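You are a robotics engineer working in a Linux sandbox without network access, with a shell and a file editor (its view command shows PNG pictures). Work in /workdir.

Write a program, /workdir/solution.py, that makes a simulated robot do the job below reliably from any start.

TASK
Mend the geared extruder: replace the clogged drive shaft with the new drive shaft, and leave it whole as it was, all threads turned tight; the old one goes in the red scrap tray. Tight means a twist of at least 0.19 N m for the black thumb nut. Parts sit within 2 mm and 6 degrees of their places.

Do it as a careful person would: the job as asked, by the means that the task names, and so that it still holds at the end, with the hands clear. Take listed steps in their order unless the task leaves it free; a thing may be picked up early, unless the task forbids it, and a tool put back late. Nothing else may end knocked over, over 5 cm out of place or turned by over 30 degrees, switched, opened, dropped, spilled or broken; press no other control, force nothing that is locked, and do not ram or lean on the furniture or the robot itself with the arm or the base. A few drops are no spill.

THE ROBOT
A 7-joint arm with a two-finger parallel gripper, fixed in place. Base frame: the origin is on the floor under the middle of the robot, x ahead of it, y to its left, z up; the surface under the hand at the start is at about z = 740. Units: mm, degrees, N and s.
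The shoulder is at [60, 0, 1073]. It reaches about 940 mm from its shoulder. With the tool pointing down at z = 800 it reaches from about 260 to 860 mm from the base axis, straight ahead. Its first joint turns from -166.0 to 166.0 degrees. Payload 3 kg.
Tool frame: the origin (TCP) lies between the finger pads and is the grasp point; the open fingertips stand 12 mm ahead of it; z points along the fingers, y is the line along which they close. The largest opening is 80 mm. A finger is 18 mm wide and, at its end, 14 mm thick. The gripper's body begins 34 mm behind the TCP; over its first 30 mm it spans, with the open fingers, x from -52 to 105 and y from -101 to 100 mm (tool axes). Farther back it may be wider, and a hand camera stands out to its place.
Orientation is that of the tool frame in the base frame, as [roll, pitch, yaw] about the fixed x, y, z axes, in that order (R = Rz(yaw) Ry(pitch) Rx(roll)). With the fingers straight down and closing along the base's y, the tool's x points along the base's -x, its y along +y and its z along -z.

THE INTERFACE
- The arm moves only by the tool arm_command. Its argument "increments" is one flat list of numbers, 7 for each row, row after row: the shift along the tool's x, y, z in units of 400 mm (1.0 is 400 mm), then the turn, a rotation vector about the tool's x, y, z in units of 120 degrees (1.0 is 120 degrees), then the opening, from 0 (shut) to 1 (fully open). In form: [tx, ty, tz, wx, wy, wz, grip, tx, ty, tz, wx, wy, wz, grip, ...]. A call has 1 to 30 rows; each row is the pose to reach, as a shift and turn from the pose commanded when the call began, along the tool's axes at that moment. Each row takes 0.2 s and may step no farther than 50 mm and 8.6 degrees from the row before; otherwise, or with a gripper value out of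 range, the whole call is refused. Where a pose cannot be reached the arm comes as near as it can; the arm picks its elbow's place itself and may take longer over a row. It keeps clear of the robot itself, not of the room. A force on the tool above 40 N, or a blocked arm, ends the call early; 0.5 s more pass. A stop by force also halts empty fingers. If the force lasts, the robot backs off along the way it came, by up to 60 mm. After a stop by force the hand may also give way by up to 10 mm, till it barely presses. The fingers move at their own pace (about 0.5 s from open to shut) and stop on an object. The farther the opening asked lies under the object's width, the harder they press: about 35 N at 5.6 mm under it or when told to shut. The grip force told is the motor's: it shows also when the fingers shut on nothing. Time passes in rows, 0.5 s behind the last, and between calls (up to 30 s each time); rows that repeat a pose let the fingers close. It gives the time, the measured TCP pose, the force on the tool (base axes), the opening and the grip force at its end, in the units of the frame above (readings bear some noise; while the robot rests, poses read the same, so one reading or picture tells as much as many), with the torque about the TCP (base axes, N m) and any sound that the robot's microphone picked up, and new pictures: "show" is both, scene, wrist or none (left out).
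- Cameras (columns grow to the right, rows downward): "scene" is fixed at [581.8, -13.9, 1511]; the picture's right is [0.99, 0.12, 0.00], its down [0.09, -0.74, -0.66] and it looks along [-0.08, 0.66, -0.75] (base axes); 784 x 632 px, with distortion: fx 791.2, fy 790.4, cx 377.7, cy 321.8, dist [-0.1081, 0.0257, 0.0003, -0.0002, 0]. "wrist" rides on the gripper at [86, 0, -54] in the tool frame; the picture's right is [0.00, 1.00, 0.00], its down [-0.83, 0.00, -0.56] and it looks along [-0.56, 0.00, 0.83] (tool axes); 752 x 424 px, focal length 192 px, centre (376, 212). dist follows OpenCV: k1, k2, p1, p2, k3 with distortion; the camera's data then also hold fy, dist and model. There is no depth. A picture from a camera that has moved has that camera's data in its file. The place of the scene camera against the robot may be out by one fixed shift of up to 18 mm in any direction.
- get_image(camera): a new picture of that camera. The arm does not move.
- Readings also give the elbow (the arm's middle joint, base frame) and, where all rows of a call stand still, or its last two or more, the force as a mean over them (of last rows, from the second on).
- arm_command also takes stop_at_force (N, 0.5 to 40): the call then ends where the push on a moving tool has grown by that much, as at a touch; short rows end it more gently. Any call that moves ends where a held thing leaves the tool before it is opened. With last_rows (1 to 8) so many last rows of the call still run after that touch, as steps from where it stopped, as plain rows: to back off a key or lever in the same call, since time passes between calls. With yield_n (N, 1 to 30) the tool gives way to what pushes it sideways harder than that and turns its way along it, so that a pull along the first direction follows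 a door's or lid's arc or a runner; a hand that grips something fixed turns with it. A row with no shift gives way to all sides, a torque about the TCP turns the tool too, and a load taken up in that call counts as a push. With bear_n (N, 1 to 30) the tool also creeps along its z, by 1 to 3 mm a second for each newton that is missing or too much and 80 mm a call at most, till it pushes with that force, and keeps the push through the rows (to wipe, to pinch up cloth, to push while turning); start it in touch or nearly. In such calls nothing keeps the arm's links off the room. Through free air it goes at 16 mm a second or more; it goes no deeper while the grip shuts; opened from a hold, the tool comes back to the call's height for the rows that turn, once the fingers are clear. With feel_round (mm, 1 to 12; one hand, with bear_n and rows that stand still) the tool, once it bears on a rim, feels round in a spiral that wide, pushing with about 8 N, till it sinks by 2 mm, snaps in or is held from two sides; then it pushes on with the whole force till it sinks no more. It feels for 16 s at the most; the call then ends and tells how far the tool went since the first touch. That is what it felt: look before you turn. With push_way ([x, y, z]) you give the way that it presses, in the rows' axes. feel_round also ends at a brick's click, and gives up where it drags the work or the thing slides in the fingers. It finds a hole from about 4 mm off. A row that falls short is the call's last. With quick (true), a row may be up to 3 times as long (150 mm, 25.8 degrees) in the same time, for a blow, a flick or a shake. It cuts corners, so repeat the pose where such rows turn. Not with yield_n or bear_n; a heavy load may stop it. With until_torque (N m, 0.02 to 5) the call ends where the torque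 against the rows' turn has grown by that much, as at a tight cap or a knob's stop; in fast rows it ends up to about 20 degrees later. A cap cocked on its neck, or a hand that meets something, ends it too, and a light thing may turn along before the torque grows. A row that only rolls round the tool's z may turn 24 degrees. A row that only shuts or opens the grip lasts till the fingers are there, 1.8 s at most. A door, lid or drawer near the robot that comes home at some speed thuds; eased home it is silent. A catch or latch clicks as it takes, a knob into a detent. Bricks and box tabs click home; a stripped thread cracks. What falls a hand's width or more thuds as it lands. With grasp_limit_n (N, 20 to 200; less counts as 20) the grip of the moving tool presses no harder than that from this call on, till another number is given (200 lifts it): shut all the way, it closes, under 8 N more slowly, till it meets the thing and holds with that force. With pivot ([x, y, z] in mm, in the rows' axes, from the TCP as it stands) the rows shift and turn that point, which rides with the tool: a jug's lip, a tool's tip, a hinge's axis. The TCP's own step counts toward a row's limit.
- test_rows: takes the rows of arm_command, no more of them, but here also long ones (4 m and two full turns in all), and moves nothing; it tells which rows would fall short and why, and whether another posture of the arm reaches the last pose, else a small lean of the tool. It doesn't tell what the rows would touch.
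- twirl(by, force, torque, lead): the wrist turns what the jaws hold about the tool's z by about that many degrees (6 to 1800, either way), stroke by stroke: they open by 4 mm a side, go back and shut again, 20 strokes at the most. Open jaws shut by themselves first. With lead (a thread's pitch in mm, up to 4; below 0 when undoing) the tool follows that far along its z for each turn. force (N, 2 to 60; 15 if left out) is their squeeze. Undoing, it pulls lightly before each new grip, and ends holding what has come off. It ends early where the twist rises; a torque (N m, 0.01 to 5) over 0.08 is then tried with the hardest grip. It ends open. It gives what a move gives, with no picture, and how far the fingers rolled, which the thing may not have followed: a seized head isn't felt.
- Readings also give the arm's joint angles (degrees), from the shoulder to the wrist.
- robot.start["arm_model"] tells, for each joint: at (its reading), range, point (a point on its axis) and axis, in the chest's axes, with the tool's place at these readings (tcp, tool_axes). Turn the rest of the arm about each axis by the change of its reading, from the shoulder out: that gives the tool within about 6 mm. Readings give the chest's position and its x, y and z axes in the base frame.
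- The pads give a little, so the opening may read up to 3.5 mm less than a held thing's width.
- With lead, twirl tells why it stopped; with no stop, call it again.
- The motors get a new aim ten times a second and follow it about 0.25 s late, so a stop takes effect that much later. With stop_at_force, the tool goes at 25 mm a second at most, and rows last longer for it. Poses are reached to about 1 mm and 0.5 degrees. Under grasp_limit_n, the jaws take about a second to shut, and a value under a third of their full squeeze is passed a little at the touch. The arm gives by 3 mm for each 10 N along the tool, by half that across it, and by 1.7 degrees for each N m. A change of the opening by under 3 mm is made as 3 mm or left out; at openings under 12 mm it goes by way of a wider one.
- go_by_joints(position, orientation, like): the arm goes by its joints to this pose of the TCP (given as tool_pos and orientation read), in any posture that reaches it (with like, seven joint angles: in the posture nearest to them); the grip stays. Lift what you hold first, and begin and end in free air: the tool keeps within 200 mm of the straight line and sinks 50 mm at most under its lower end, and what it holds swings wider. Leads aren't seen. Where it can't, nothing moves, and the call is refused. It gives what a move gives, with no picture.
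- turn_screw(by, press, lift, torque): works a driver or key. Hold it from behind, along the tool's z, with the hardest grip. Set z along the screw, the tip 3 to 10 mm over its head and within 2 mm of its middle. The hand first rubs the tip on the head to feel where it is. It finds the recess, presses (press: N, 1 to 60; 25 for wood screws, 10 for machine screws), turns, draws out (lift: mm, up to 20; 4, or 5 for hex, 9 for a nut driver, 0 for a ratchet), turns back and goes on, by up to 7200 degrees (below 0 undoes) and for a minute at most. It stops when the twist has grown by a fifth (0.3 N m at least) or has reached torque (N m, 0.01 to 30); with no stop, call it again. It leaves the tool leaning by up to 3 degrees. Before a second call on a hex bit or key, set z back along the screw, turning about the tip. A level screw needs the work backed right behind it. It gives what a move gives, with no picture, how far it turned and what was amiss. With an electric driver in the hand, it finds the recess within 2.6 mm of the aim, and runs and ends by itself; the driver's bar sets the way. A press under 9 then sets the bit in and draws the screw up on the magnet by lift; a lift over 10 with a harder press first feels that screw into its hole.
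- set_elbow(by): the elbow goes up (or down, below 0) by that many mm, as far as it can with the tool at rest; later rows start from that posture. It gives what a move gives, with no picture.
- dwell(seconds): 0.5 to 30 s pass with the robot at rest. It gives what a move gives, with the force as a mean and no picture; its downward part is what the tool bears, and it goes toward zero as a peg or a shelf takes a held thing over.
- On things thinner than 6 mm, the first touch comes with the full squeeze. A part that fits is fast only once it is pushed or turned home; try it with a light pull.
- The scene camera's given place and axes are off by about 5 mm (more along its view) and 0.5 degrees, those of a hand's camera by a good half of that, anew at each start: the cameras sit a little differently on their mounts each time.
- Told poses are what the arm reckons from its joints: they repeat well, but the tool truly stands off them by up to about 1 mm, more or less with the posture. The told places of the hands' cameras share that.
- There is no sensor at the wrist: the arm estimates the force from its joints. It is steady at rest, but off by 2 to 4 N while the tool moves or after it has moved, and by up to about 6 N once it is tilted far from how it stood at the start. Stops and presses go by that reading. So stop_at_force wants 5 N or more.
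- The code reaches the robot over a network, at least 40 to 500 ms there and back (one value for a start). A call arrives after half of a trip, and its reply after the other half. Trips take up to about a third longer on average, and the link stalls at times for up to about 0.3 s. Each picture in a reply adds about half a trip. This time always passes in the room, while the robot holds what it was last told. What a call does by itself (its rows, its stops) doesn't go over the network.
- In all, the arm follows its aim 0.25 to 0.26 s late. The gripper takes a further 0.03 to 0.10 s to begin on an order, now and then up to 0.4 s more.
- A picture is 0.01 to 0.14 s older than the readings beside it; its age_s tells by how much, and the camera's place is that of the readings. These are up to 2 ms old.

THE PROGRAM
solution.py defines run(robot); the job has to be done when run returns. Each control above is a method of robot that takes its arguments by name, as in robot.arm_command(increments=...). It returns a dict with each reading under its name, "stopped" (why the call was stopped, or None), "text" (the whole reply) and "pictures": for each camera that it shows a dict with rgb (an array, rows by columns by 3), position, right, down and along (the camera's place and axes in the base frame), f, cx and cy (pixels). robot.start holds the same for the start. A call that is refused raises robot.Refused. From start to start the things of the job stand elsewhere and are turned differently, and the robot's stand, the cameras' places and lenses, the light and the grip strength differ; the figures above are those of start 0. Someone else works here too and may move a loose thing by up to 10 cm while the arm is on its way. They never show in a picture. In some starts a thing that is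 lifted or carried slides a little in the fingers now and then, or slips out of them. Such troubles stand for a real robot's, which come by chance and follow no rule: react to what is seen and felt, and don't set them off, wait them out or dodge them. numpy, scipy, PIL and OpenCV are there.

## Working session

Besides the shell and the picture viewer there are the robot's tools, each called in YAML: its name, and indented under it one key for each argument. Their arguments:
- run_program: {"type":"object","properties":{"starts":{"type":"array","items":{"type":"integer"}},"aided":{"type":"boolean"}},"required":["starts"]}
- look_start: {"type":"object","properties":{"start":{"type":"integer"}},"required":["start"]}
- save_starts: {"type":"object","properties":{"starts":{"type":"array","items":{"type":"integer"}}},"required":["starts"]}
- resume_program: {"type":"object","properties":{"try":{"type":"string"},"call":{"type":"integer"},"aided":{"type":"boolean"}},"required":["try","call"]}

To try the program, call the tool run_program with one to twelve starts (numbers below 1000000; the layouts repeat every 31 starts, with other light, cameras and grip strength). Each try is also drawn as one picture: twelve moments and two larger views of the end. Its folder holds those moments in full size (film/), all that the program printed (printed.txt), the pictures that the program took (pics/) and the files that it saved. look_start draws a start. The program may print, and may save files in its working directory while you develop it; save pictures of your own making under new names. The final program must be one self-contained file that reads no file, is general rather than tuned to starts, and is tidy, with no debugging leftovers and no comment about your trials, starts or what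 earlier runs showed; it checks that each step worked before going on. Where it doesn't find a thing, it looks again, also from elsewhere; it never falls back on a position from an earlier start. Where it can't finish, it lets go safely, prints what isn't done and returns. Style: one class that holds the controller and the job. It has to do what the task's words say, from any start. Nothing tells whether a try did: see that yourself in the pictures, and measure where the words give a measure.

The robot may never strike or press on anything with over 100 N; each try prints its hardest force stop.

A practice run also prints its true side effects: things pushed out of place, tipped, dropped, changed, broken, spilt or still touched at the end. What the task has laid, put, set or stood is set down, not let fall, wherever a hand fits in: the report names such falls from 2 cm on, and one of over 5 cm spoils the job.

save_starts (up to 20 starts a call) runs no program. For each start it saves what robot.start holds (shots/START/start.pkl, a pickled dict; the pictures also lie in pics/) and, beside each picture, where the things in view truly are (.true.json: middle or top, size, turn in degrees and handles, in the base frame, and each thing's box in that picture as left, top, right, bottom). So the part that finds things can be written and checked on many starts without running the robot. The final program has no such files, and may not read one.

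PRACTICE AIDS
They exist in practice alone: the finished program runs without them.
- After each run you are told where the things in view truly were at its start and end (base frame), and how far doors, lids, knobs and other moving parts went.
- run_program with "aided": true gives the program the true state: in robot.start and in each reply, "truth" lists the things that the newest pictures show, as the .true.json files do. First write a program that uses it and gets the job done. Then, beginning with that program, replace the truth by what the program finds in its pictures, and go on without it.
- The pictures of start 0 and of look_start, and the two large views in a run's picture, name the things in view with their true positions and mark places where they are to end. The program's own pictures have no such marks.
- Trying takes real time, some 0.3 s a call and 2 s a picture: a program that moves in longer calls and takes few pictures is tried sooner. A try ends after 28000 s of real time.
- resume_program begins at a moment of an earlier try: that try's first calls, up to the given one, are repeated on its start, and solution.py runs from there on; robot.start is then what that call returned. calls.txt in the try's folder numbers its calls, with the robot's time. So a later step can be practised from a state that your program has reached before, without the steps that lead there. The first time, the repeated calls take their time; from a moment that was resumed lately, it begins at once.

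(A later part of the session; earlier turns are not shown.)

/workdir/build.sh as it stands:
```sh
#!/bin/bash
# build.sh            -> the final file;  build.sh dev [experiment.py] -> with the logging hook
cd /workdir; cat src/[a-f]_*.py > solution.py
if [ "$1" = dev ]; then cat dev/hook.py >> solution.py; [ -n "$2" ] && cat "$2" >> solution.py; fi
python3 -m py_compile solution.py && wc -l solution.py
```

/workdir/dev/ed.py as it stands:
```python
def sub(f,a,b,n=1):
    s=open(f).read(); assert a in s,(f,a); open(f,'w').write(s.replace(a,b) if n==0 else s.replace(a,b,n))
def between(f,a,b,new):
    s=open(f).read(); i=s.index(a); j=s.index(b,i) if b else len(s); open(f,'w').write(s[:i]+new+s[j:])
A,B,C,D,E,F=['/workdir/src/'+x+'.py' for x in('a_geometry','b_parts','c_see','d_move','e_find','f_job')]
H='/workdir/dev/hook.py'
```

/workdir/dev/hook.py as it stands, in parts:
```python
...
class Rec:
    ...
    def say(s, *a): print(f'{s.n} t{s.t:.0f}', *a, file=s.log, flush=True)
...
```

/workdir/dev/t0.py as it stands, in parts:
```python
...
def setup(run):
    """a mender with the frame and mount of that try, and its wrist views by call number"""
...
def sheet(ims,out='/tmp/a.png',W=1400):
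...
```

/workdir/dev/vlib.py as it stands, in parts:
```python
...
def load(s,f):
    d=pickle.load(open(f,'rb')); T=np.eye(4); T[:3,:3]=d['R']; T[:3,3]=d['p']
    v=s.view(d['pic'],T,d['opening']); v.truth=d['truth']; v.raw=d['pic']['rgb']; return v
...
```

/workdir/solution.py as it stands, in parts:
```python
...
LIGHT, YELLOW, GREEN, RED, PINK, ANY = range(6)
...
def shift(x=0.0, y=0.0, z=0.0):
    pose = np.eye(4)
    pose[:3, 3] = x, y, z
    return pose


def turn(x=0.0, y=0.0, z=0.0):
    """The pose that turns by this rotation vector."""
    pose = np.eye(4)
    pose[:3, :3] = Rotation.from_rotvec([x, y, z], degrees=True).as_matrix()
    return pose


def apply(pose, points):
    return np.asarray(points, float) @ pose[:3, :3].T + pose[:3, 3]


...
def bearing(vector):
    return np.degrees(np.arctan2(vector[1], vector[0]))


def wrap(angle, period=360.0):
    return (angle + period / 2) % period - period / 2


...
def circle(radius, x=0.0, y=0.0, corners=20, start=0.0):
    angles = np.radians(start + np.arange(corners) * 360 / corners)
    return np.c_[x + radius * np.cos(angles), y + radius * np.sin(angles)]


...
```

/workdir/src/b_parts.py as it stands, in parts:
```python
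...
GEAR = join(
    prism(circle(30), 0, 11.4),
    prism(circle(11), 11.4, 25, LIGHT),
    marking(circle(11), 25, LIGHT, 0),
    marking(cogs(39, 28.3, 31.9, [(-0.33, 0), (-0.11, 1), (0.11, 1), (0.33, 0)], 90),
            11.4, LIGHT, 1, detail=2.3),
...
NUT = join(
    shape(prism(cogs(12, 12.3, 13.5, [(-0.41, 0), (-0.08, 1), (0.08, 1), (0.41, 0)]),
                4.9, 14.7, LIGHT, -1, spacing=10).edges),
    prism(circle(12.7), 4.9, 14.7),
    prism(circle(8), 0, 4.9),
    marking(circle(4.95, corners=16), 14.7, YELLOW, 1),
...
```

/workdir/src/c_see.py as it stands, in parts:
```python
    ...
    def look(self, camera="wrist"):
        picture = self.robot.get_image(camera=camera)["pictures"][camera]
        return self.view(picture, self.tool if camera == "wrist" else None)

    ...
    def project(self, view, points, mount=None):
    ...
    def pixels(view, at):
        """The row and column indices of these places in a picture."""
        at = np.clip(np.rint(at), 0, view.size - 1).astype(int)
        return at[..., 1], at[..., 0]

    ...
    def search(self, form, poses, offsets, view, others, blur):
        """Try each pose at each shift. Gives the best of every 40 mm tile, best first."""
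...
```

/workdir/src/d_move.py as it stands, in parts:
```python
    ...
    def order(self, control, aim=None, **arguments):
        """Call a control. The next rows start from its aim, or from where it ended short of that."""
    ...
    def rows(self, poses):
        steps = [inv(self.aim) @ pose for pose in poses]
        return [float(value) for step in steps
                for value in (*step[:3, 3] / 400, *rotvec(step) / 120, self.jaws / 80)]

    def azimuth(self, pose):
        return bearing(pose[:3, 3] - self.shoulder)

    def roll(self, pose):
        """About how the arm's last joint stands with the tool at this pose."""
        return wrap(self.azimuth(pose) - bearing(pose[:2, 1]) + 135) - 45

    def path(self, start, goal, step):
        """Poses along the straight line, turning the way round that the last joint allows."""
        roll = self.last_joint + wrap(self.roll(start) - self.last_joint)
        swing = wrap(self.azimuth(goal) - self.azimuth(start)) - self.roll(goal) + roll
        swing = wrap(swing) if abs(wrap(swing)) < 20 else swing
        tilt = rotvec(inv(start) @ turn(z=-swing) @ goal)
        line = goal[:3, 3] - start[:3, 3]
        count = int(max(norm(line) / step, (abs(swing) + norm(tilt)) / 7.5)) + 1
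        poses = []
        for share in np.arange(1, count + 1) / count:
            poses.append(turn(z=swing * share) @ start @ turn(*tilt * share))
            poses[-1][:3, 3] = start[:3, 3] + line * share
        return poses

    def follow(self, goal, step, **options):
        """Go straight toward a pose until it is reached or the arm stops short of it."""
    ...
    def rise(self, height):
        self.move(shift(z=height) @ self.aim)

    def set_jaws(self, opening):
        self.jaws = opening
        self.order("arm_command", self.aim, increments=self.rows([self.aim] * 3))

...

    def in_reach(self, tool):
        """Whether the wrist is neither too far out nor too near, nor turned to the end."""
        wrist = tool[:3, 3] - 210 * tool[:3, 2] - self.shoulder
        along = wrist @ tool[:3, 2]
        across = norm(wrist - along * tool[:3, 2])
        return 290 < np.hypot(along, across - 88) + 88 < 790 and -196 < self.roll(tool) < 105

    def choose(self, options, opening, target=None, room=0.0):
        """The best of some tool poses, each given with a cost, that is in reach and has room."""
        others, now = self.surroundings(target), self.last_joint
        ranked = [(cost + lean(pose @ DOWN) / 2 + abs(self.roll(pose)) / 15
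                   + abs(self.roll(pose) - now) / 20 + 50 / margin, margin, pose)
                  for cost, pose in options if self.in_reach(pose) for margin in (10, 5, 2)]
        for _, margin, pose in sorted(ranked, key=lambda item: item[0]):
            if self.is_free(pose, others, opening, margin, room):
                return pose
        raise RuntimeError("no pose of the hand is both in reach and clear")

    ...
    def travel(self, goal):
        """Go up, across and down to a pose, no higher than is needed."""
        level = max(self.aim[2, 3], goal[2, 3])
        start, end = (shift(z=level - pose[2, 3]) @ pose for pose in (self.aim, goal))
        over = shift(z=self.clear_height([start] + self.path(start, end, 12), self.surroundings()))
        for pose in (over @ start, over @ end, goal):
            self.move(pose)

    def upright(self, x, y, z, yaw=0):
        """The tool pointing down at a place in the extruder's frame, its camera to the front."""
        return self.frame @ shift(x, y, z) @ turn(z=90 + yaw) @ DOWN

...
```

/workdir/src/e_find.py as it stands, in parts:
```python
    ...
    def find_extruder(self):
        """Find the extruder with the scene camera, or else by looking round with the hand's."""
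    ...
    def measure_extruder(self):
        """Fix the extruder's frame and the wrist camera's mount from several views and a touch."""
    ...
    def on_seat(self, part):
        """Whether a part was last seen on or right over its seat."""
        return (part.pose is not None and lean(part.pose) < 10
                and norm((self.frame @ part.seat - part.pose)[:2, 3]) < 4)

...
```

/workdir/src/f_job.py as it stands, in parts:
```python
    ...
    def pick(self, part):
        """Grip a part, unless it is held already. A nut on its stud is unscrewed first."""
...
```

```bash
cd /workdir/dev; python3 - <<'E'
from ed import *
between(D,'    def in_reach(','    def choose(','''    def in_reach(self, tool):
        """Whether the wrist is neither too far out nor too near, nor turned to the end."""
        return 290 < self.stretch(tool) < 790 and -196 < self.roll(tool) < 105

''')
sub(D,'''    def path(self''','''    def stretch(self, pose):
        """How long the arm is with the tool at this pose. It can't be over 807 mm."""
        wrist = pose[:3, 3] - 210 * pose[:3, 2] - self.shoulder
        along = wrist @ pose[:3, 2]
        return np.hypot(along, norm(wrist - along * pose[:3, 2]) - 88) + 88

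    def path(self''')
sub(D,'''        """Poses along the straight line, turning the way round that the last joint allows."""''','''        """Poses along the straight line, kept in reach and turning as the last joint allows."""''')
sub(D,'''            poses.append(turn(z=swing * share) @ start @ turn(*tilt * share))
            poses[-1][:3, 3] = start[:3, 3] + line * share
''','''            pose = turn(z=swing * share) @ start @ turn(*tilt * share)
            pose[:3, 3] = start[:3, 3] + line * share
            pose[:3, 3] -= max(0, self.stretch(pose) - 800) * turn(z=self.azimuth(pose))[:3, 0]
            poses.append(pose)
''')
E
cat > t16.py <<'E'
exec(open('/workdir/dev/t0.py').read())
ims=[]
for run,c,key in (('037_start61',153,'new drive'),('037_start44',405,'cover')):
    m,V=setup(run); v=V[c]; t=[t for t in v.truth if key in t['name']][0]; print(t)
    p=m.project(v,np.array(t['centre'])).astype(int); im=v.rgb[max(0,p[1]-75):p[1]+75,p[0]-100:p[0]+100]
    ims.append(cv2.resize((255*(im.clip(0,255)/255)**.6).astype('u1'),None,fx=3,fy=3,interpolation=cv2.INTER_CUBIC))
sheet(ims,W=1200)
E
python3 t16.py
```

```text
{'name': 'new drive shaft', 'centre': [482.0, 474.0, 782.0], 'size': [18.0, 18.0, 69.0], 'yaw': 4.0, 'tilt': 75, 'foot_top_z': [762.0, 803.0]}
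{'name': 'green bearing cover', 'centre': [115.0, 550.0, 751.0], 'size': [152.0, 32.0, 10.0], 'yaw': -3.0, 'tilt': 6, 'foot_top_z': [740.0, 763.0]}
```

View /tmp/a.png

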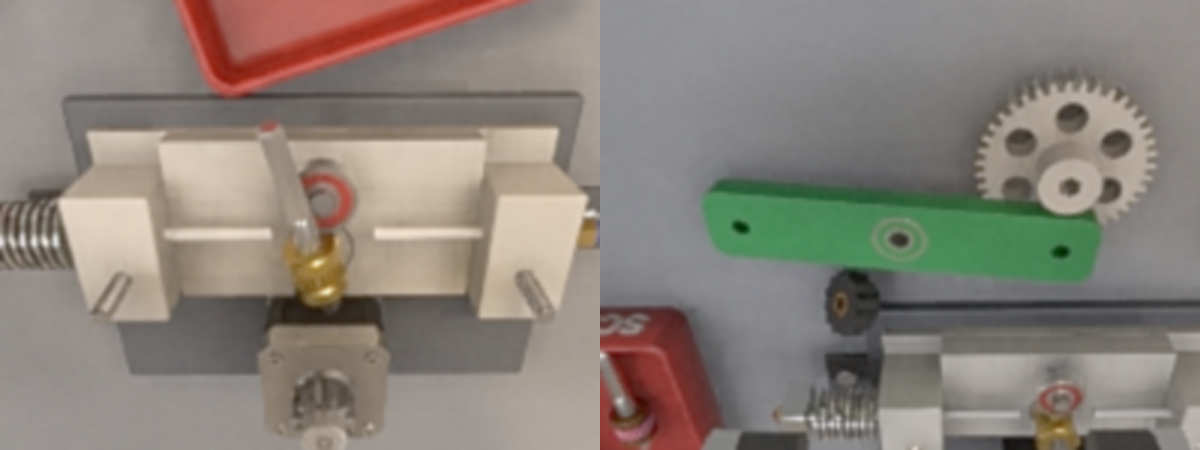

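```bash
cd /workdir/dev; cat > drop.py <<'E'


# ---- development only: lets carried parts fall, to practise the recovery
DROP = SimpleNamespace(left=None, rng=None, chance=1.0, most=99, names=None, done=[], span=(10, 220))
def _drops():
    C = ExtruderMender; follow, pick = C.follow, C.pick
    def pick2(s, part):
        fresh = not s.held; pick(s, part)
        if DROP.rng is None: DROP.rng = np.random.default_rng(int(abs(s.robot.start['pictures']['scene']['position'][0]) * 1000) % 99991)
        if fresh:
            key = (part.name, s.on_seat(part))
            go = DROP.rng.random() < DROP.chance and len(DROP.done) < DROP.most and key not in DROP.done and (DROP.names is None or any(n in part.name for n in DROP.names))
            DROP.left = DROP.rng.uniform(*DROP.span) if go else None; DROP.key = key
    def follow2(s, goal, step, **options):
        if not s.held or DROP.left is None or options: return follow(s, goal, step, **options)
        length = norm(goal[:3, 3] - s.aim[:3, 3])
        if length < DROP.left:
            DROP.left -= length; return follow(s, goal, step, **options)
        poses = s.path(s.aim, goal, step); k = min(int(len(poses) * DROP.left / length), 24)
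        poses = (poses + poses[-1:] * 3)[:k + 4]; rows = np.reshape(s.rows(poses), (-1, 7)); rows[k + 1:, 6] = (s.held.width + 5) / 80
        part = s.held; DROP.left = None; DROP.done.append(DROP.key)
        s.robot.say('DROP', part.name, (inv(s.frame) @ poses[k] @ inv(s.grip))[:3, 3].round())
        s.held = None; s.order('arm_command', poses[-1], increments=rows.ravel().tolist()); s.held = part
        s.set_jaws(0)
        s.held = None; raise InterruptedError('no fall')
    C.follow, C.pick = follow2, pick2
_drops()
E
cat > x3.py <<'E'
def EXPERIMENT(m, r):
    KEY = {'big': 'big white', 'lef': 'thumb nut', 'rig': 'thumb nut', 'bea': 'cover', 'clo': 'clogged', 'new': 'new drive'}
    H = {'big': 12.5, 'lef': 7.5, 'rig': 7.5, 'bea': 5, 'clo': 34.5, 'new': 34.5}
    m.find_extruder(); m.measure_extruder()
    def survey(part):
        x, y = (inv(m.frame) @ part.pose)[:2, 3]; at = part.pose[:3, 3].copy(); part.pose = None; calls = []
        m.set_jaws(60); m.rise(max(0, m.frame[2, 3] + 130 - m.tool[2, 3]))
        for yaw in (0, -70, 70):
            options = [(abs(back) / 3 + abs(more), m.upright(x, y - back, z, yaw + more)) for back in range(-30, 121, 30) for z in (130, 160) for more in (0, -20, 20)]
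            m.travel(m.choose(options, m.opening)); m.look(); calls.append(r.n)
        c = [t for t in r.truth if KEY[part.name[:3]] in t['name'] and 'white thumb' not in t['name']]
        others = [n.pose[:3, 3] for n in m.nuts if n is not part and n.pose is not None]
        if part.form is NUT and len(c) > 1: c = sorted(c, key=lambda t: -norm(np.subtract(t['centre'], others[0])))[:1]
        if not c: raise RuntimeError('lost')
        t = c[0]; L = apply(inv(m.frame), t['centre'])
        known = {th.name: (None if th.pose is None else th.pose.tolist()) for th in m.things}
        pickle.dump(('case', dict(part=part.name, calls=calls, at=at, truth=t, known=known), 'x'), open(f'case{calls[0]}.pkl', 'wb'))
        r.say('CASE', part.name, calls, 'from', apply(inv(m.frame), at).round(), 'to', L.round(), 'tilt', t.get('tilt'), 'yaw', round(wrap(t['yaw'] - bearing(m.frame[:2, 0]))))
        part.pose = shift(*t['centre']) @ turn(z=t['yaw']) @ shift(z=-H[part.name[:3]])
        return t.get('tilt', 0) < 3, L
    for part, step in [(m.gear, m.park), (m.nuts[0], m.park), (m.nuts[1], m.park), (m.cover, m.park), (m.old, m.scrap), (m.new, m.fit_shaft)]:
        for _ in range(2):
            try: step(part); break
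            except InterruptedError as e:
                r.say('MISHAP', e)
                if m.held: continue
                easy, L = survey(part)
                if not (easy and m.on_seat(part)): break
E
cat drop.py x3.py > /tmp/x.py; cd ..; ./build.sh dev /tmp/x.py
```

```text
1203 solution.py
```

run_program:
  starts: [34,35,36,37,38,39,40,41]
  aided: true

```text
start 34: the program ran to its end; ended at 592 s after 139 calls; force stops 0; side effects: none; picture: runs/038_start34/film.png
truly, at the start (base frame, mm): idler bearing middle [543.0, 543.0, 775.0], turned -45.0 degrees; new drive shaft middle [554.0, 423.0, 775.0], turned 88.0 degrees; green bearing cover middle [559.0, 559.0, 791.0], turned -45.0 degrees; small white gear middle [587.0, 587.0, 807.0], turned 45.0 degrees; big white gear middle [559.0, 559.0, 808.0], turned -45.0 degrees; black thumb nut middle [515.0, 602.0, 803.0], turned -45.0 degrees; black thumb nut middle [602.0, 515.0, 803.0], turned -45.0 degrees; clogged drive shaft middle [559.0, 559.0, 790.0], turned -45.0 degrees; red scrap tray top [714.0, 424.0, 744.0], turned -45.0 degrees; brown pizza box right front ear middle [734.0, 120.0, 741.0], turned to -0.0 degrees (shut 90.0, open 0.0); brown pizza box inner wall middle [771.0, 234.0, 741.0], turned to 0.0 degrees (shut 90.0, open 0.0); red scrap tray middle [714.0, 424.0, 754.0], turned -45.0 degrees; brown pizza box wall top middle [790.0, 214.0, 741.0], turned to -0.0 degrees (shut 90.0, open 0.0); brown pizza box front wall middle [810.0, 194.0, 741.0], turned to -0.0 degrees (shut 90.0, open 0.0)
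truly, at the end (base frame, mm): idler bearing middle [543.0, 543.0, 775.0], turned -45.0 degrees; new drive shaft middle [476.0, 431.0, 753.0], turned 152.0 degrees; green bearing cover middle [439.0, 439.0, 745.0], turned -48.0 degrees; small white gear middle [587.0, 587.0, 807.0], turned 41.0 degrees; big white gear middle [456.0, 513.0, 752.0], turned -45.0 degrees; black thumb nut middle [436.0, 586.0, 747.0], turned 178.0 degrees; black thumb nut middle [539.0, 467.0, 747.0], turned 175.0 degrees; clogged drive shaft middle [743.0, 606.0, 749.0], turned -164.0 degrees; red scrap tray top [714.0, 424.0, 744.0], turned -45.0 degrees; orange shaft holder middle [449.0, 689.0, 747.0], turned -45.0 degrees; red scrap tray middle [714.0, 424.0, 754.0], turned -45.0 degrees; leaflet middle [691.0, 818.0, 873.0], turned -43.0 degrees; narrow terminal block middle [328.0, 789.0, 754.0], turned -45.0 degrees; wide terminal block middle [304.0, 813.0, 754.0], turned -45.0 degrees; white thumb nut middle [382.0, 870.0, 747.0], turned -45.0 degrees; white plug holder middle [290.0, 827.0, 745.0], turned -45.0 degrees
truly, parts that move: brown pizza box right front ear turns from 90 (shut) to 0 (open) degrees: -0 at the start, -0 to -0 on the way, -0 at the end; brown pizza box inner wall turns from 90 (shut) to 0 (open) degrees: 0 at the start, 0 to 0 on the way, 0 at the end; brown pizza box wall top turns from 90 (shut) to 0 (open) degrees: -0 at the start, -0 to -0 on the way, -0 at the end; brown pizza box front wall turns from 90 (shut) to 0 (open) degrees: -0 at the start, -0 to -0 on the way, -0 at the end; brown pizza box left front ear turns from 90 (shut) to 0 (open) degrees: -0 at the start, -0 to -0 on the way, -0 at the end
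t 591.6 calls 139 cpu 66

start 35: the program ran to its end; ended at 631 s after 158 calls; force stops 0; side effects: none; picture: runs/038_start35/film.png
truly, at the start (base frame, mm): idler bearing middle [578.0, 508.0, 775.0], turned -45.0 degrees; new drive shaft middle [445.0, 523.0, 775.0], turned 12.0 degrees; green bearing cover middle [594.0, 523.0, 791.0], turned -45.0 degrees; small white gear middle [623.0, 552.0, 807.0], turned 45.0 degrees; big white gear middle [594.0, 523.0, 808.0], turned -45.0 degrees; black thumb nut middle [550.0, 567.0, 803.0], turned -45.0 degrees; black thumb nut middle [638.0, 479.0, 803.0], turned -45.0 degrees; clogged drive shaft middle [594.0, 523.0, 790.0], turned -45.0 degrees; red scrap tray top [717.0, 428.0, 744.0], turned 153.0 degrees; brown pizza box right front ear middle [769.0, 85.0, 741.0], turned to -0.0 degrees (shut 90.0, open 0.0); brown pizza box inner wall middle [806.0, 198.0, 741.0], turned to 0.0 degrees (shut 90.0, open 0.0)
truly, at the end (base frame, mm): idler bearing middle [578.0, 508.0, 775.0], turned -45.0 degrees; new drive shaft middle [481.0, 457.0, 754.0], turned -24.0 degrees; green bearing cover middle [483.0, 414.0, 745.0], turned -64.0 degrees; small white gear middle [623.0, 552.0, 807.0], turned 45.0 degrees; big white gear middle [536.0, 436.0, 752.0], turned -45.0 degrees; black thumb nut middle [465.0, 580.0, 747.0], turned -120.0 degrees; black thumb nut middle [583.0, 422.0, 747.0], turned -135.0 degrees; clogged drive shaft middle [714.0, 421.0, 753.0], turned -27.0 degrees; red scrap tray top [717.0, 428.0, 744.0], turned 153.0 degrees; red scrap tray middle [717.0, 428.0, 754.0], turned 153.0 degrees; orange shaft holder middle [484.0, 654.0, 747.0], turned -45.0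 degrees; leaflet middle [725.0, 739.0, 873.0], turned -54.0 degrees; narrow terminal block middle [363.0, 754.0, 754.0], turned -45.0 degrees; wide terminal block middle [339.0, 778.0, 754.0], turned -45.0 degrees; white thumb nut middle [417.0, 834.0, 747.0], turned -45.0 degrees; white plug holder middle [325.0, 792.0, 745.0], turned -45.0 degrees
truly, parts that move: brown pizza box right front ear turns from 90 (shut) to 0 (open) degrees: -0 at the start, -0 to -0 on the way, -0 at the end; brown pizza box inner wall turns from 90 (shut) to 0 (open) degrees: 0 at the start, 0 to 0 on the way, 0 at the end; brown pizza box wall top turns from 90 (shut) to 0 (open) degrees: -0 at the start, -0 to -0 on the way, -0 at the end; brown pizza box left front ear turns from 90 (shut) to 0 (open) degrees: -0 at the start, -0 to -0 on the way, -0 at the end; brown pizza box front wall turns from 90 (shut) to 0 (open) degrees: -0 at the start, -0 to -0 on the way, -0 at the end
t 630.7 calls 158 cpu 72

start 36: the program ran to its end; ended at 555 s after 74 calls; force stops 0; side effects: none; picture: runs/038_start36/film.png
truly, at the start (base frame, mm): idler bearing middle [50.0, 668.0, 775.0], turned 0.0 degrees; new drive shaft middle [174.0, 739.0, 775.0], turned 55.0 degrees; green bearing cover middle [50.0, 690.0, 791.0], turned 0.0 degrees; small white gear middle [50.0, 731.0, 807.0], turned 90.0 degrees; big white gear middle [50.0, 690.0, 808.0], turned 0.0 degrees; black thumb nut middle [-12.0, 690.0, 803.0], turned 0.0 degrees; black thumb nut middle [112.0, 690.0, 803.0], turned 0.0 degrees; clogged drive shaft middle [50.0, 690.0, 790.0], turned 0.0 degrees; red scrap tray top [255.0, 705.0, 744.0], turned 0.0 degrees; red scrap tray middle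 [255.0, 705.0, 754.0], turned 0.0 degrees; brown pizza box inner wall middle [430.0, 610.0, 741.0], turned to 0.0 degrees (shut 90.0, open 0.0); brown pizza box right front ear middle [484.0, 504.0, 741.0], turned to -0.0 degrees (shut 90.0, open 0.0); brown pizza box wall top middle [457.0, 610.0, 741.0], turned to -0.0 degrees (shut 90.0, open 0.0); brown pizza box front wall middle [485.0, 610.0, 741.0], turned to -0.0 degrees (shut 90.0, open 0.0)
truly, at the end (base frame, mm): idler bearing middle [50.0, 668.0, 775.0], turned 0.0 degrees; new drive shaft middle [174.0, 739.0, 775.0], turned 55.0 degrees; green bearing cover middle [50.0, 690.0, 791.0], turned 0.0 degrees; small white gear middle [50.0, 731.0, 807.0], turned 90.0 degrees; big white gear middle [31.0, 682.0, 809.0], turned -60.0 degrees; black thumb nut middle [-30.0, 599.0, 747.0], turned 131.0 degrees; black thumb nut middle [186.0, 556.0, 747.0], turned -111.0 degrees; clogged drive shaft middle [50.0, 690.0, 790.0], turned -53.0 degrees; red scrap tray top [255.0, 705.0, 744.0], turned 0.0 degrees; red scrap tray middle [255.0, 705.0, 754.0], turned 0.0 degrees; orange shaft holder middle [-120.0, 705.0, 747.0], turned 0.0 degrees; leaflet middle [98.0, 957.0, 873.0], turned -2.0 degrees; brown pizza box front wall middle [485.0, 610.0, 741.0], turned to -0.0 degrees (shut 90.0, open 0.0); brown pizza box right front ear middle [484.0, 504.0, 741.0], turned to -0.0 degrees (shut 90.0, open 0.0); narrow terminal block middle [-276.0, 690.0, 754.0], turned 0.0 degrees
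truly, parts that move: brown pizza box inner wall turns from 90 (shut) to 0 (open) degrees: 0 at the start, 0 to 0 on the way, 0 at the end; brown pizza box right front ear turns from 90 (shut) to 0 (open) degrees: -0 at the start, -0 to -0 on the way, -0 at the end; brown pizza box wall top turns from 90 (shut) to 0 (open) degrees: -0 at the start, -0 to -0 on the way, -0 at the end; brown pizza box front wall turns from 90 (shut) to 0 (open) degrees: -0 at the start, -0 to -0 on the way, -0 at the end; brown pizza box left front ear turns from 90 (shut) to 0 (open) degrees: -0 at the start, -0 to -0 on the way, -0 at the end
ick(s, part)
                        ~~~~^^^^^^^^^
  File "solution.py", line 845, in pick
    grip = self.reach_for(part)
  File "solution.py", line 833, in reach_for
    goal = self.approach(part, lambda: self.choose(
        [(cost, part.pose @ hold) for cost, hold in part.holds], self.jaws, part))
  File "solution.py", line 820, in approach
    goal, before = plan(), thing.pose
                   ~~~~^^
  File "solution.py", line 833, in <lambda>
    goal = self.approach(part, lambda: self.choose(
                                       ~~~~~~~~~~~^
        [(cost, part.pose @ hold) for cost, hold in part.holds], self.jaws, part))
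        ^^^^^^^^^^^^^^^^^^^^^^^^^^^^^^^^^^^^^^^^^^^^^^^^^^^^^^^^^^^^^^^^^^^^^^^^^
  File "solution.py", line 613, in choose
    raise RuntimeError("no pose of the hand is both in reach and clear")
RuntimeError: no pose of the hand is both in reach and clear

t 554.9 calls 74 cpu 48

start 37: the program ran to its end; ended at 704 s after 143 calls; force stops 0; side effects: none; picture: runs/038_start37/film.png
truly, at the start (base frame, mm): idler bearing middle [100.0, 718.0, 775.0], turned 0.0 degrees; new drive shaft middle [-50.0, 693.0, 775.0], turned -102.0 degrees; green bearing cover middle [100.0, 740.0, 791.0], turned 0.0 degrees; small white gear middle [100.0, 781.0, 807.0], turned 90.0 degrees; big white gear middle [100.0, 740.0, 808.0], turned 0.0 degrees; black thumb nut middle [38.0, 740.0, 803.0], turned 0.0 degrees; black thumb nut middle [162.0, 740.0, 803.0], turned 0.0 degrees; clogged drive shaft middle [100.0, 740.0, 790.0], turned 0.0 degrees; red scrap tray top [112.0, 634.0, 744.0], turned -75.0 degrees; red scrap tray middle [112.0, 634.0, 754.0], turned -75.0 degrees
truly, at the end (base frame, mm): idler bearing middle [100.0, 718.0, 775.0], turned 0.0 degrees; new drive shaft middle [77.0, 734.0, 780.0], turned -50.0 degrees; green bearing cover middle [-19.0, 575.0, 745.0], turned -60.0 degrees; small white gear middle [100.0, 781.0, 807.0], turned 99.0 degrees; big white gear middle [29.0, 658.0, 756.0], turned -52.0 degrees; black thumb nut middle [-35.0, 732.0, 747.0], turned -148.0 degrees; black thumb nut middle [227.0, 651.0, 747.0], turned 43.0 degrees; clogged drive shaft middle [158.0, 676.0, 767.0], turned 40.0 degrees; red scrap tray top [117.0, 635.0, 744.0], turned -75.0 degrees; red scrap tray middle [117.0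, 635.0, 754.0], turned -75.0 degrees; orange shaft holder middle [-70.0, 755.0, 747.0], turned 0.0 degrees; leaflet middle [125.0, 1014.0, 873.0], turned -3.0 degrees; narrow terminal block middle [-226.0, 740.0, 754.0], turned 0.0 degrees; wide terminal block middle [-260.0, 740.0, 754.0], turned 0.0 degrees; white thumb nut middle [-245.0, 835.0, 747.0], turned 0.0 degrees; white plug holder middle [-280.0, 740.0, 745.0], turned 0.0 degrees
truly, parts that move: brown pizza box inner wall turns from 90 (shut) to 0 (open) degrees: 0 at the start, 0 to 0 on the way, 0 at the end; brown pizza box wall top turns from 90 (shut) to 0 (open) degrees: -0 at the start, -0 to -0 on the way, -0 at the end; brown pizza box left front ear turns from 90 (shut) to 0 (open) degrees: -0 at the start, -0 to -0 on the way, -0 at the end; brown pizza box front wall turns from 90 (shut) to 0 (open) degrees: -0 at the start, -0 to -0 on the way, -0 at the end; brown pizza box right front ear turns from 90 (shut) to 0 (open) degrees: -0 at the start, -0 to -0 on the way, -0 at the end
t 703.1 calls 143 cpu 91

start 38: the program ran to its end; ended at 653 s after 143 calls; force stops 0; side effects: none; picture: runs/038_start38/film.png
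truly, at the start (base frame, mm): idler bearing middle [150.0, 718.0, 775.0], turned 0.0 degrees; new drive shaft middle [182.0, 592.0, 775.0], turned 177.0 degrees; green bearing cover middle [150.0, 740.0, 791.0], turned 0.0 degrees; small white gear middle [150.0, 781.0, 807.0], turned 90.0 degrees; big white gear middle [150.0, 740.0, 808.0], turned 0.0 degrees; black thumb nut middle [88.0, 740.0, 803.0], turned 0.0 degrees; black thumb nut middle [212.0, 740.0, 803.0], turned 0.0 degrees; clogged drive shaft middle [150.0, 740.0, 790.0], turned 0.0 degrees; red scrap tray top [355.0, 755.0, 744.0], turned 0.0 degrees
truly, at the end (base frame, mm): idler bearing middle [150.0, 718.0, 775.0], turned 0.0 degrees; new drive shaft middle [173.0, 669.0, 750.0], turned -168.0 degrees; green bearing cover middle [74.0, 584.0, 745.0], turned 0.0 degrees; small white gear middle [150.0, 781.0, 807.0], turned 90.0 degrees; big white gear middle [129.0, 661.0, 752.0], turned 21.0 degrees; black thumb nut middle [51.0, 649.0, 747.0], turned 174.0 degrees; black thumb nut middle [250.0, 652.0, 747.0], turned 169.0 degrees; clogged drive shaft middle [355.0, 746.0, 753.0], turned 0.0 degrees; red scrap tray top [355.0, 755.0, 744.0], turned 0.0 degrees; orange shaft holder middle [-20.0, 755.0, 747.0], turned 0.0 degrees; red scrap tray middle [355.0, 755.0, 754.0], turned 0.0 degrees; leaflet middle [191.0, 974.0, 873.0], turned -6.0 degrees; narrow terminal block middle [-176.0, 740.0, 754.0], turned 0.0 degrees; brown pizza box inner wall middle [530.0, 660.0, 741.0], turned to 0.0 degrees (shut 90.0, open 0.0); wide terminal block middle [-210.0, 740.0, 754.0], turned 0.0 degrees; white thumb nut middle [-195.0, 835.0, 747.0], turned 0.0 degrees
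truly, parts that move: brown pizza box inner wall turns from 90 (shut) to 0 (open) degrees: 0 at the start, 0 to 0 on the way, 0 at the end; brown pizza box wall top turns from 90 (shut) to 0 (open) degrees: -0 at the start, -0 to -0 on the way, -0 at the end; brown pizza box left front ear turns from 90 (shut) to 0 (open) degrees: -0 at the start, -0 to -0 on the way, -0 at the end; brown pizza box front wall turns from 90 (shut) to 0 (open) degrees: -0 at the start, -0 to -0 on the way, -0 at the end
t 652.7 calls 143 cpu 67

start 39: the program ran to its end; ended at 652 s after 153 calls; force stops 0; side effects: none; picture: runs/038_start39/film.png
truly, at the start (base frame, mm): idler bearing middle [100.0, 668.0, 775.0], turned 0.0 degrees; new drive shaft middle [177.0, 782.0, 775.0], turned -68.0 degrees; green bearing cover middle [100.0, 690.0, 791.0], turned 0.0 degrees; small white gear middle [100.0, 731.0, 807.0], turned 90.0 degrees; big white gear middle [100.0, 690.0, 808.0], turned 0.0 degrees; black thumb nut middle [38.0, 690.0, 803.0], turned 0.0 degrees; black thumb nut middle [162.0, 690.0, 803.0], turned 0.0 degrees; clogged drive shaft middle [100.0, 690.0, 790.0], turned 0.0 degrees; red scrap tray top [305.0, 705.0, 744.0], turned 0.0 degrees; orange shaft holder middle [-70.0, 705.0, 747.0], turned 0.0 degrees; narrow terminal block middle [-226.0, 690.0, 754.0], turned 0.0 degrees; wide terminal block middle [-260.0, 690.0, 754.0], turned 0.0 degrees
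truly, at the end (base frame, mm): idler bearing middle [100.0, 668.0, 775.0], turned 0.0 degrees; new drive shaft middle [142.0, 718.0, 766.0], turned 17.0 degrees; green bearing cover middle [181.0, 541.0, 745.0], turned -120.0 degrees; small white gear middle [100.0, 731.0, 807.0], turned 90.0 degrees; big white gear middle [100.0, 583.0, 752.0], turned 0.0 degrees; black thumb nut middle [20.0, 600.0, 747.0], turned 160.0 degrees; black thumb nut middle [148.0, 624.0, 747.0], turned 45.0 degrees; clogged drive shaft middle [305.0, 696.0, 753.0], turned 0.0 degrees; red scrap tray top [305.0, 705.0, 744.0], turned 0.0 degrees; orange shaft holder middle [-70.0, 705.0, 747.0], turned 0.0 degrees; red scrap tray middle [305.0, 705.0, 754.0], turned 0.0 degrees; leaflet middle [138.0, 949.0, 873.0], turned 10.0 degrees; narrow terminal block middle [-226.0, 690.0, 754.0], turned 0.0 degrees; wide terminal block middle [-260.0, 690.0, 754.0], turned 0.0 degrees; white thumb nut middle [-245.0, 785.0, 747.0], turned 0.0 degrees; white plug holder middle [-280.0, 690.0, 745.0], turned 0.0 degrees
truly, parts that move: brown pizza box inner wall turns from 90 (shut) to 0 (open) degrees: 0 at the start, 0 to 0 on the way, 0 at the end; brown pizza box wall top turns from 90 (shut) to 0 (open) degrees: -0 at the start, -0 to -0 on the way, -0 at the end; brown pizza box front wall turns from 90 (shut) to 0 (open) degrees: -0 at the start, -0 to -0 on the way, -0 at the end; brown pizza box left front ear turns from 90 (shut) to 0 (open) degrees: -0 at the start, -0 to -0 on the way, -0 at the end; brown pizza box right front ear turns from 90 (shut) to 0 (open) degrees: -0 at the start, -0 to -0 on the way, -0 at the end
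t 651.1 calls 153 cpu 72

start 40: the program ran to its end; ended at 598 s after 145 calls; force stops 0; side effects: ex shaft worn was dropped, not set down; picture: runs/038_start40/film.png
truly, at the start (base frame, mm): idler bearing middle [100.0, 668.0, 775.0], turned 0.0 degrees; new drive shaft middle [-118.0, 764.0, 775.0], turned -94.0 degrees; green bearing cover middle [100.0, 690.0, 791.0], turned 0.0 degrees; small white gear middle [100.0, 731.0, 807.0], turned 90.0 degrees; big white gear middle [100.0, 690.0, 808.0], turned 0.0 degrees; black thumb nut middle [38.0, 690.0, 803.0], turned 0.0 degrees; black thumb nut middle [162.0, 690.0, 803.0], turned 0.0 degrees; clogged drive shaft middle [100.0, 690.0, 790.0], turned 0.0 degrees; red scrap tray top [305.0, 705.0, 744.0], turned 0.0 degrees; narrow terminal block middle [-226.0, 690.0, 754.0], turned 0.0 degrees; wide terminal block middle [-260.0, 690.0, 754.0], turned 0.0 degrees; blue fuse middle [-298.0, 690.0, 753.0], turned 0.0 degrees; white plug holder middle [-280.0, 690.0, 745.0], turned 0.0 degrees; red fuse middle [-334.0, 690.0, 753.0], turned 0.0 degrees
truly, at the end (base frame, mm): idler bearing middle [100.0, 668.0, 775.0], turned 0.0 degrees; new drive shaft middle [-43.0, 737.0, 775.0], turned -108.0 degrees; green bearing cover middle [81.0, 526.0, 745.0], turned -28.0 degrees; small white gear middle [100.0, 731.0, 807.0], turned 90.0 degrees; big white gear middle [89.0, 607.0, 752.0], turned 28.0 degrees; black thumb nut middle [7.0, 622.0, 747.0], turned -143.0 degrees; black thumb nut middle [160.0, 611.0, 747.0], turned -156.0 degrees; orange shaft holder middle [-70.0, 705.0, 747.0], turned 0.0 degrees; leaflet middle [-3.0, 981.0, 873.0], turned -5.0 degrees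; narrow terminal block middle [-226.0, 690.0, 754.0], turned 0.0 degrees; white thumb nut middle [-245.0, 785.0, 747.0], turned 0.0 degrees; wide terminal block middle [-260.0, 690.0, 754.0], turned 0.0 degrees; white plug holder middle [-280.0, 690.0, 745.0], turned 0.0 degrees; blue fuse middle [-298.0, 690.0, 753.0], turned 0.0 degrees; white thumb nut middle [-305.0, 785.0, 747.0], turned 0.0 degrees
truly, parts that move: brown pizza box inner wall turns from 90 (shut) to 0 (open) degrees: 0 at the start, 0 to 0 on the way, 0 at the end; brown pizza box wall top turns from 90 (shut) to 0 (open) degrees: -0 at the start, -0 to -0 on the way, -0 at the end; brown pizza box left front ear turns from 90 (shut) to 0 (open) degrees: -0 at the start, -0 to -0 on the way, -0 at the end; brown pizza box front wall turns from 90 (shut) to 0 (open) degrees: -0 at the start, -0 to -0 on the way, -0 at the end; brown pizza box right front ear turns from 90 (shut) to 0 (open) degrees: -0 at the start, -0 to -0 on the way, -0 at the end
t 598.1 calls 145 cpu 57

start 41: the program ran to its end; ended at 576 s after 123 calls; force stops 0; side effects: none; picture: runs/038_start41/film.png
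truly, at the start (base frame, mm): idler bearing middle [508.0, 578.0, 775.0], turned -45.0 degrees; new drive shaft middle [361.0, 603.0, 775.0], turned -103.0 degrees; green bearing cover middle [523.0, 594.0, 791.0], turned -45.0 degrees; small white gear middle [552.0, 623.0, 807.0], turned 45.0 degrees; big white gear middle [523.0, 594.0, 808.0], turned -45.0 degrees; black thumb nut middle [479.0, 638.0, 803.0], turned -45.0 degrees; black thumb nut middle [567.0, 550.0, 803.0], turned -45.0 degrees; clogged drive shaft middle [523.0, 594.0, 790.0], turned -45.0 degrees; red scrap tray top [679.0, 460.0, 744.0], turned -45.0 degrees
truly, at the end (base frame, mm): idler bearing middle [508.0, 578.0, 775.0], turned -45.0 degrees; new drive shaft middle [410.0, 601.0, 775.0], turned -125.0 degrees; green bearing cover middle [398.0, 469.0, 745.0], turned -45.0 degrees; small white gear middle [552.0, 623.0, 807.0], turned 45.0 degrees; big white gear middle [442.0, 533.0, 752.0], turned -45.0 degrees; black thumb nut middle [402.0, 647.0, 747.0], turned -121.0 degrees; black thumb nut middle [502.0, 488.0, 747.0], turned 126.0 degrees; clogged drive shaft middle [539.0, 582.0, 801.0], turned -45.0 degrees; red scrap tray top [679.0, 460.0, 744.0], turned -45.0 degrees; orange shaft holder middle [414.0, 725.0, 747.0], turned -45.0 degrees; red scrap tray middle [679.0, 460.0, 754.0], turned -45.0 degrees; narrow terminal block middle [293.0, 824.0, 754.0], turned -45.0 degrees; leaflet middle [717.0, 760.0, 873.0], turned -39.0 degrees; wide terminal block middle [269.0, 849.0, 754.0], turned -45.0 degrees; white thumb nut middle [346.0, 905.0, 747.0], turned -45.0 degrees; white plug holder middle [255.0, 863.0, 745.0], turned -45.0 degrees
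truly, parts that move: brown pizza box inner wall turns from 90 (shut) to 0 (open) degrees: 0 at the start, 0 to 0 on the way, 0 at the end; brown pizza box wall top turns from 90 (shut) to 0 (open) degrees: -0 at the start, -0 to -0 on the way, -0 at the end; brown pizza box right front ear turns from 90 (shut) to 0 (open) degrees: -0 at the start, -0 to -0 on the way, -0 at the end; brown pizza box left front ear turns from 90 (shut) to 0 (open) degrees: -0 at the start, -0 to -0 on the way, -0 at the end; brown pizza box front wall turns from 90 (shut) to 0 (open) degrees: -0 at the start, -0 to -0 on the way, -0 at the end
t 575.4 calls 123 cpu 65
```

```bash
cd /workdir; for s in 34 35 36 37 38 39 40 41; do grep -h "CASE" runs/038_start$s/log.txt | sed "s/^[0-9]* t[0-9]* CASE/$s/; s/  */ /g; s/thumb //; s/drive //; s/\. / /g; s/\.\]/]/g"; done
```

```text
34 big gear [26, 28, 30] from [-0 -0 96] to [ 1 1 68] tilt 0 yaw 0
34 left nut [61, 63, 65] from [-109 -75 76] to [-105 -67 7] tilt 0 yaw -137
34 right nut [82, 84, 86] from [ 46 -95 76] to [ 47 -86 7] tilt 0 yaw -143
34 bearing cover [100, 102, 104] from [ 0 -181 101] to [ 1 -168 5] tilt 0 yaw -2
34 clogged shaft [117, 119, 121] from [111 26 85] to [ 98 164 9] tilt 90 yaw -119
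34 new shaft [135, 137, 139] from [-0 -1 56] to [ 33 -149 13] tilt 81 yaw -163
35 big gear [26, 28, 30] from [-0 0 96] to [ 1 0 68] tilt 0 yaw 0
35 left nut [61, 63, 65] from [-141 -61 74] to [-131 -51 7] tilt 0 yaw -75
35 right nut [82, 84, 86] from [ 77 -36 74] to [ 64 -79 7] tilt 180 yaw -90
35 bearing cover [100, 102, 104] from [ 1 -180 106] to [ 1 -146 10] tilt 19 yaw -24
35 clogged shaft [117, 119, 121] from [-0 1 73] to [ 1 0 50] tilt 0 yaw 0
35 new shaft [154, 156, 158] from [ 1 -0 61] to [ -32 -126 14] tilt 78 yaw 21
36 big gear [26, 28, 30] from [ -0 -84 96] to [ 1 -22 68] tilt 12 yaw -1
36 left nut [49, 51, 53] from [-80 -90 37] to [-79 -91 7] tilt 0 yaw 131
36 right nut [70, 72, 74] from [100 -89 36] to [ 137 -134 7] tilt 180 yaw -111
37 big gear [30, 32, 34] from [-57 -78 96] to [-72 -80 17] tilt 153 yaw -61
37 left nut [51, 53, 55] from [-85 -34 75] to [-135 -6 8] tilt 180 yaw -148
37 right nut [73, 75, 77] from [120 -90 36] to [127 -88 8] tilt 0 yaw 43
37 bearing cover [90, 92, 94] from [ 0 0 101] to [ 1 1 52] tilt 0 yaw 0
37 clogged shaft [122, 124, 126] from [ -18 -114 63] to [ 58 -63 28] tilt 53 yaw 40
37 new shaft [139, 141, 143] from [-0 -0 81] to [-23 -5 41] tilt 78 yaw -50
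38 big gear [27, 29, 31] from [ -20 -105 96] to [-20 -81 14] tilt 0 yaw 0
38 left nut [50, 52, 54] from [-99 -90 36] to [-99 -91 8] tilt 0 yaw 174
38 bearing cover [86, 88, 90] from [ -80 -166 101] to [ -77 -156 6] tilt 0 yaw 0
38 clogged shaft [102, 104, 106] from [-0 -0 82] to [-0 0 52] tilt 0 yaw 1
38 new shaft [139, 141, 143] from [ 13 -63 57] to [ 23 -71 12] tilt 87 yaw -168
39 big gear [27, 29, 31] from [ -0 -105 96] to [ -0 -106 12] tilt 0 yaw 0
39 right nut [66, 68, 70] from [ 69 -34 77] to [ 48 -65 7] tilt 0 yaw 45
39 bearing cover [83, 85, 87] from [ 1 -0 101] to [-0 1 51] tilt 0 yaw 0
39 clogged shaft [113, 115, 117] from [-0 -2 82] to [-0 1 50] tilt 0 yaw -1
39 new shaft [149, 151, 153] from [-1 -1 80] to [42 29 26] tilt 67 yaw 17
40 big gear [45, 47, 49] from [ 0 -105 96] to [-11 -83 12] tilt 0 yaw 28
40 left nut [66, 68, 70] from [-94 -76 76] to [-93 -69 7] tilt 0 yaw -143
40 right nut [87, 89, 91] from [ 61 -87 76] to [ 60 -79 7] tilt 0 yaw -156
40 bearing cover [106, 108, 110] from [ -19 -166 36] to [ -19 -164 5] tilt 0 yaw -28
40 clogged shaft [123, 125, 127] from [92 22 84] to [127 53 9] tilt 90 yaw -78
40 new shaft [141, 143, 145] from [-87 29 71] to [-143 46 35] tilt 0 yaw -108
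41 big gear [27, 29, 31] from [ 0 -105 96] to [ -15 -100 12] tilt 0 yaw 0
41 left nut [48, 50, 52] from [-138 -58 77] to [-124 -48 7] tilt 0 yaw -76
41 bearing cover [85, 87, 89] from [ 0 -180 100] to [ -1 -176 5] tilt 0 yaw 0
41 clogged shaft [102, 104, 106] from [90 22 84] to [19 3 61] tilt 0 yaw 0
41 new shaft [119, 121, 123] from [-56 -49 101] to [-86 -74 35] tilt 0 yaw -80
```

```bash
cd /workdir/dev; cat > t17.py <<'E'
exec(open('/workdir/dev/t0.py').read())
import os
def cases(runs='038'):
    for d in sorted(glob.glob(f'/workdir/runs/{runs}_start*')):
        fs=sorted(glob.glob(d+'/case*.pkl'),key=lambda f:int(re.search(r'case(\d+)',f)[1]))
        if not fs: continue
        m,V=setup(os.path.basename(d))
        for f in fs:
            c=pickle.load(open(f,'rb'))[1]
            for th in m.things: th.pose=None if c['known'][th.name] is None else np.array(c['known'][th.name])
            part=[t for t in m.things if t.name==c['part']][0]
            yield d[-2:]+':'+str(c['calls'][0]),m,part,[V[i] for i in c['calls']],c
def crop(m,v,P,r,s):
    p=m.project(v,np.array(P,float)).astype(int); im=cv2.copyMakeBorder(v.rgb,r,r,r,r,0); p=np.clip(p,0,v.size-1); im=im[p[1]:p[1]+2*r,p[0]:p[0]+2*r]
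    return cv2.resize((255*(im.clip(0,255)/255)**.6).astype('u1'),None,fx=s,fy=s,interpolation=cv2.INTER_CUBIC)
if __name__=='__main__':
    ims=[]
    for name,m,part,views,c in cases():
        t=c['truth']
        if part.form is GEAR: print(name,[np.percentile(v.colours[(*m.pixels(v,m.project(v,np.array(t['centre'])+np.c_[circle(11),np.zeros(20)])),LIGHT)],[20,50]).round(2) for v in views],[round((v.colours[...,0]>.25).mean(),2) for v in views])
        if part.form is NUT and t['tilt']>5: ims+=[crop(m,v,t['centre'],22,5) for v in views[:2]]
        if part.form is GEAR and t['tilt']>5: ims+=[crop(m,v,t['centre'],55,3) for v in views[:2]]
    sheet(sorted(ims,key=len))
E
python3 t17.py
```

```text
34:26 [array([-0.62, -0.53]), array([-0.41, -0.22]), array([-0.39, -0.08])] [np.float64(0.15), np.float64(0.14), np.float64(0.07)]
35:26 [array([-0.58, -0.41]), array([-0.31, -0.14]), array([-0.24, -0.16])] [np.float64(0.13), np.float64(0.11), np.float64(0.08)]
36:26 [array([-0.54, -0.27]), array([-0.3 , -0.05]), array([-0.36, -0.11])] [np.float64(0.12), np.float64(0.12), np.float64(0.12)]
37:30 [array([-0.46, -0.01]), array([0.3 , 0.32]), array([-0.1 ,  0.19])] [np.float64(0.12), np.float64(0.13), np.float64(0.18)]
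38:27 [array([-0.42, -0.21]), array([0.02, 0.08]), array([-0.18,  0.11])] [np.float64(0.08), np.float64(0.13), np.float64(0.16)]
39:27 [array([-0.25, -0.16]), array([0.04, 0.12]), array([0.05, 0.18])] [np.float64(0.16), np.float64(0.15), np.float64(0.18)]
40:45 [array([-0.3 , -0.09]), array([-0.01,  0.09]), array([-0.06,  0.08])] [np.float64(0.15), np.float64(0.15), np.float64(0.13)]
41:27 [array([-0.19, -0.11]), array([-0.07,  0.07]), array([-0.24,  0.01])] [np.float64(0.16), np.float64(0.17), np.float64(0.12)]
```

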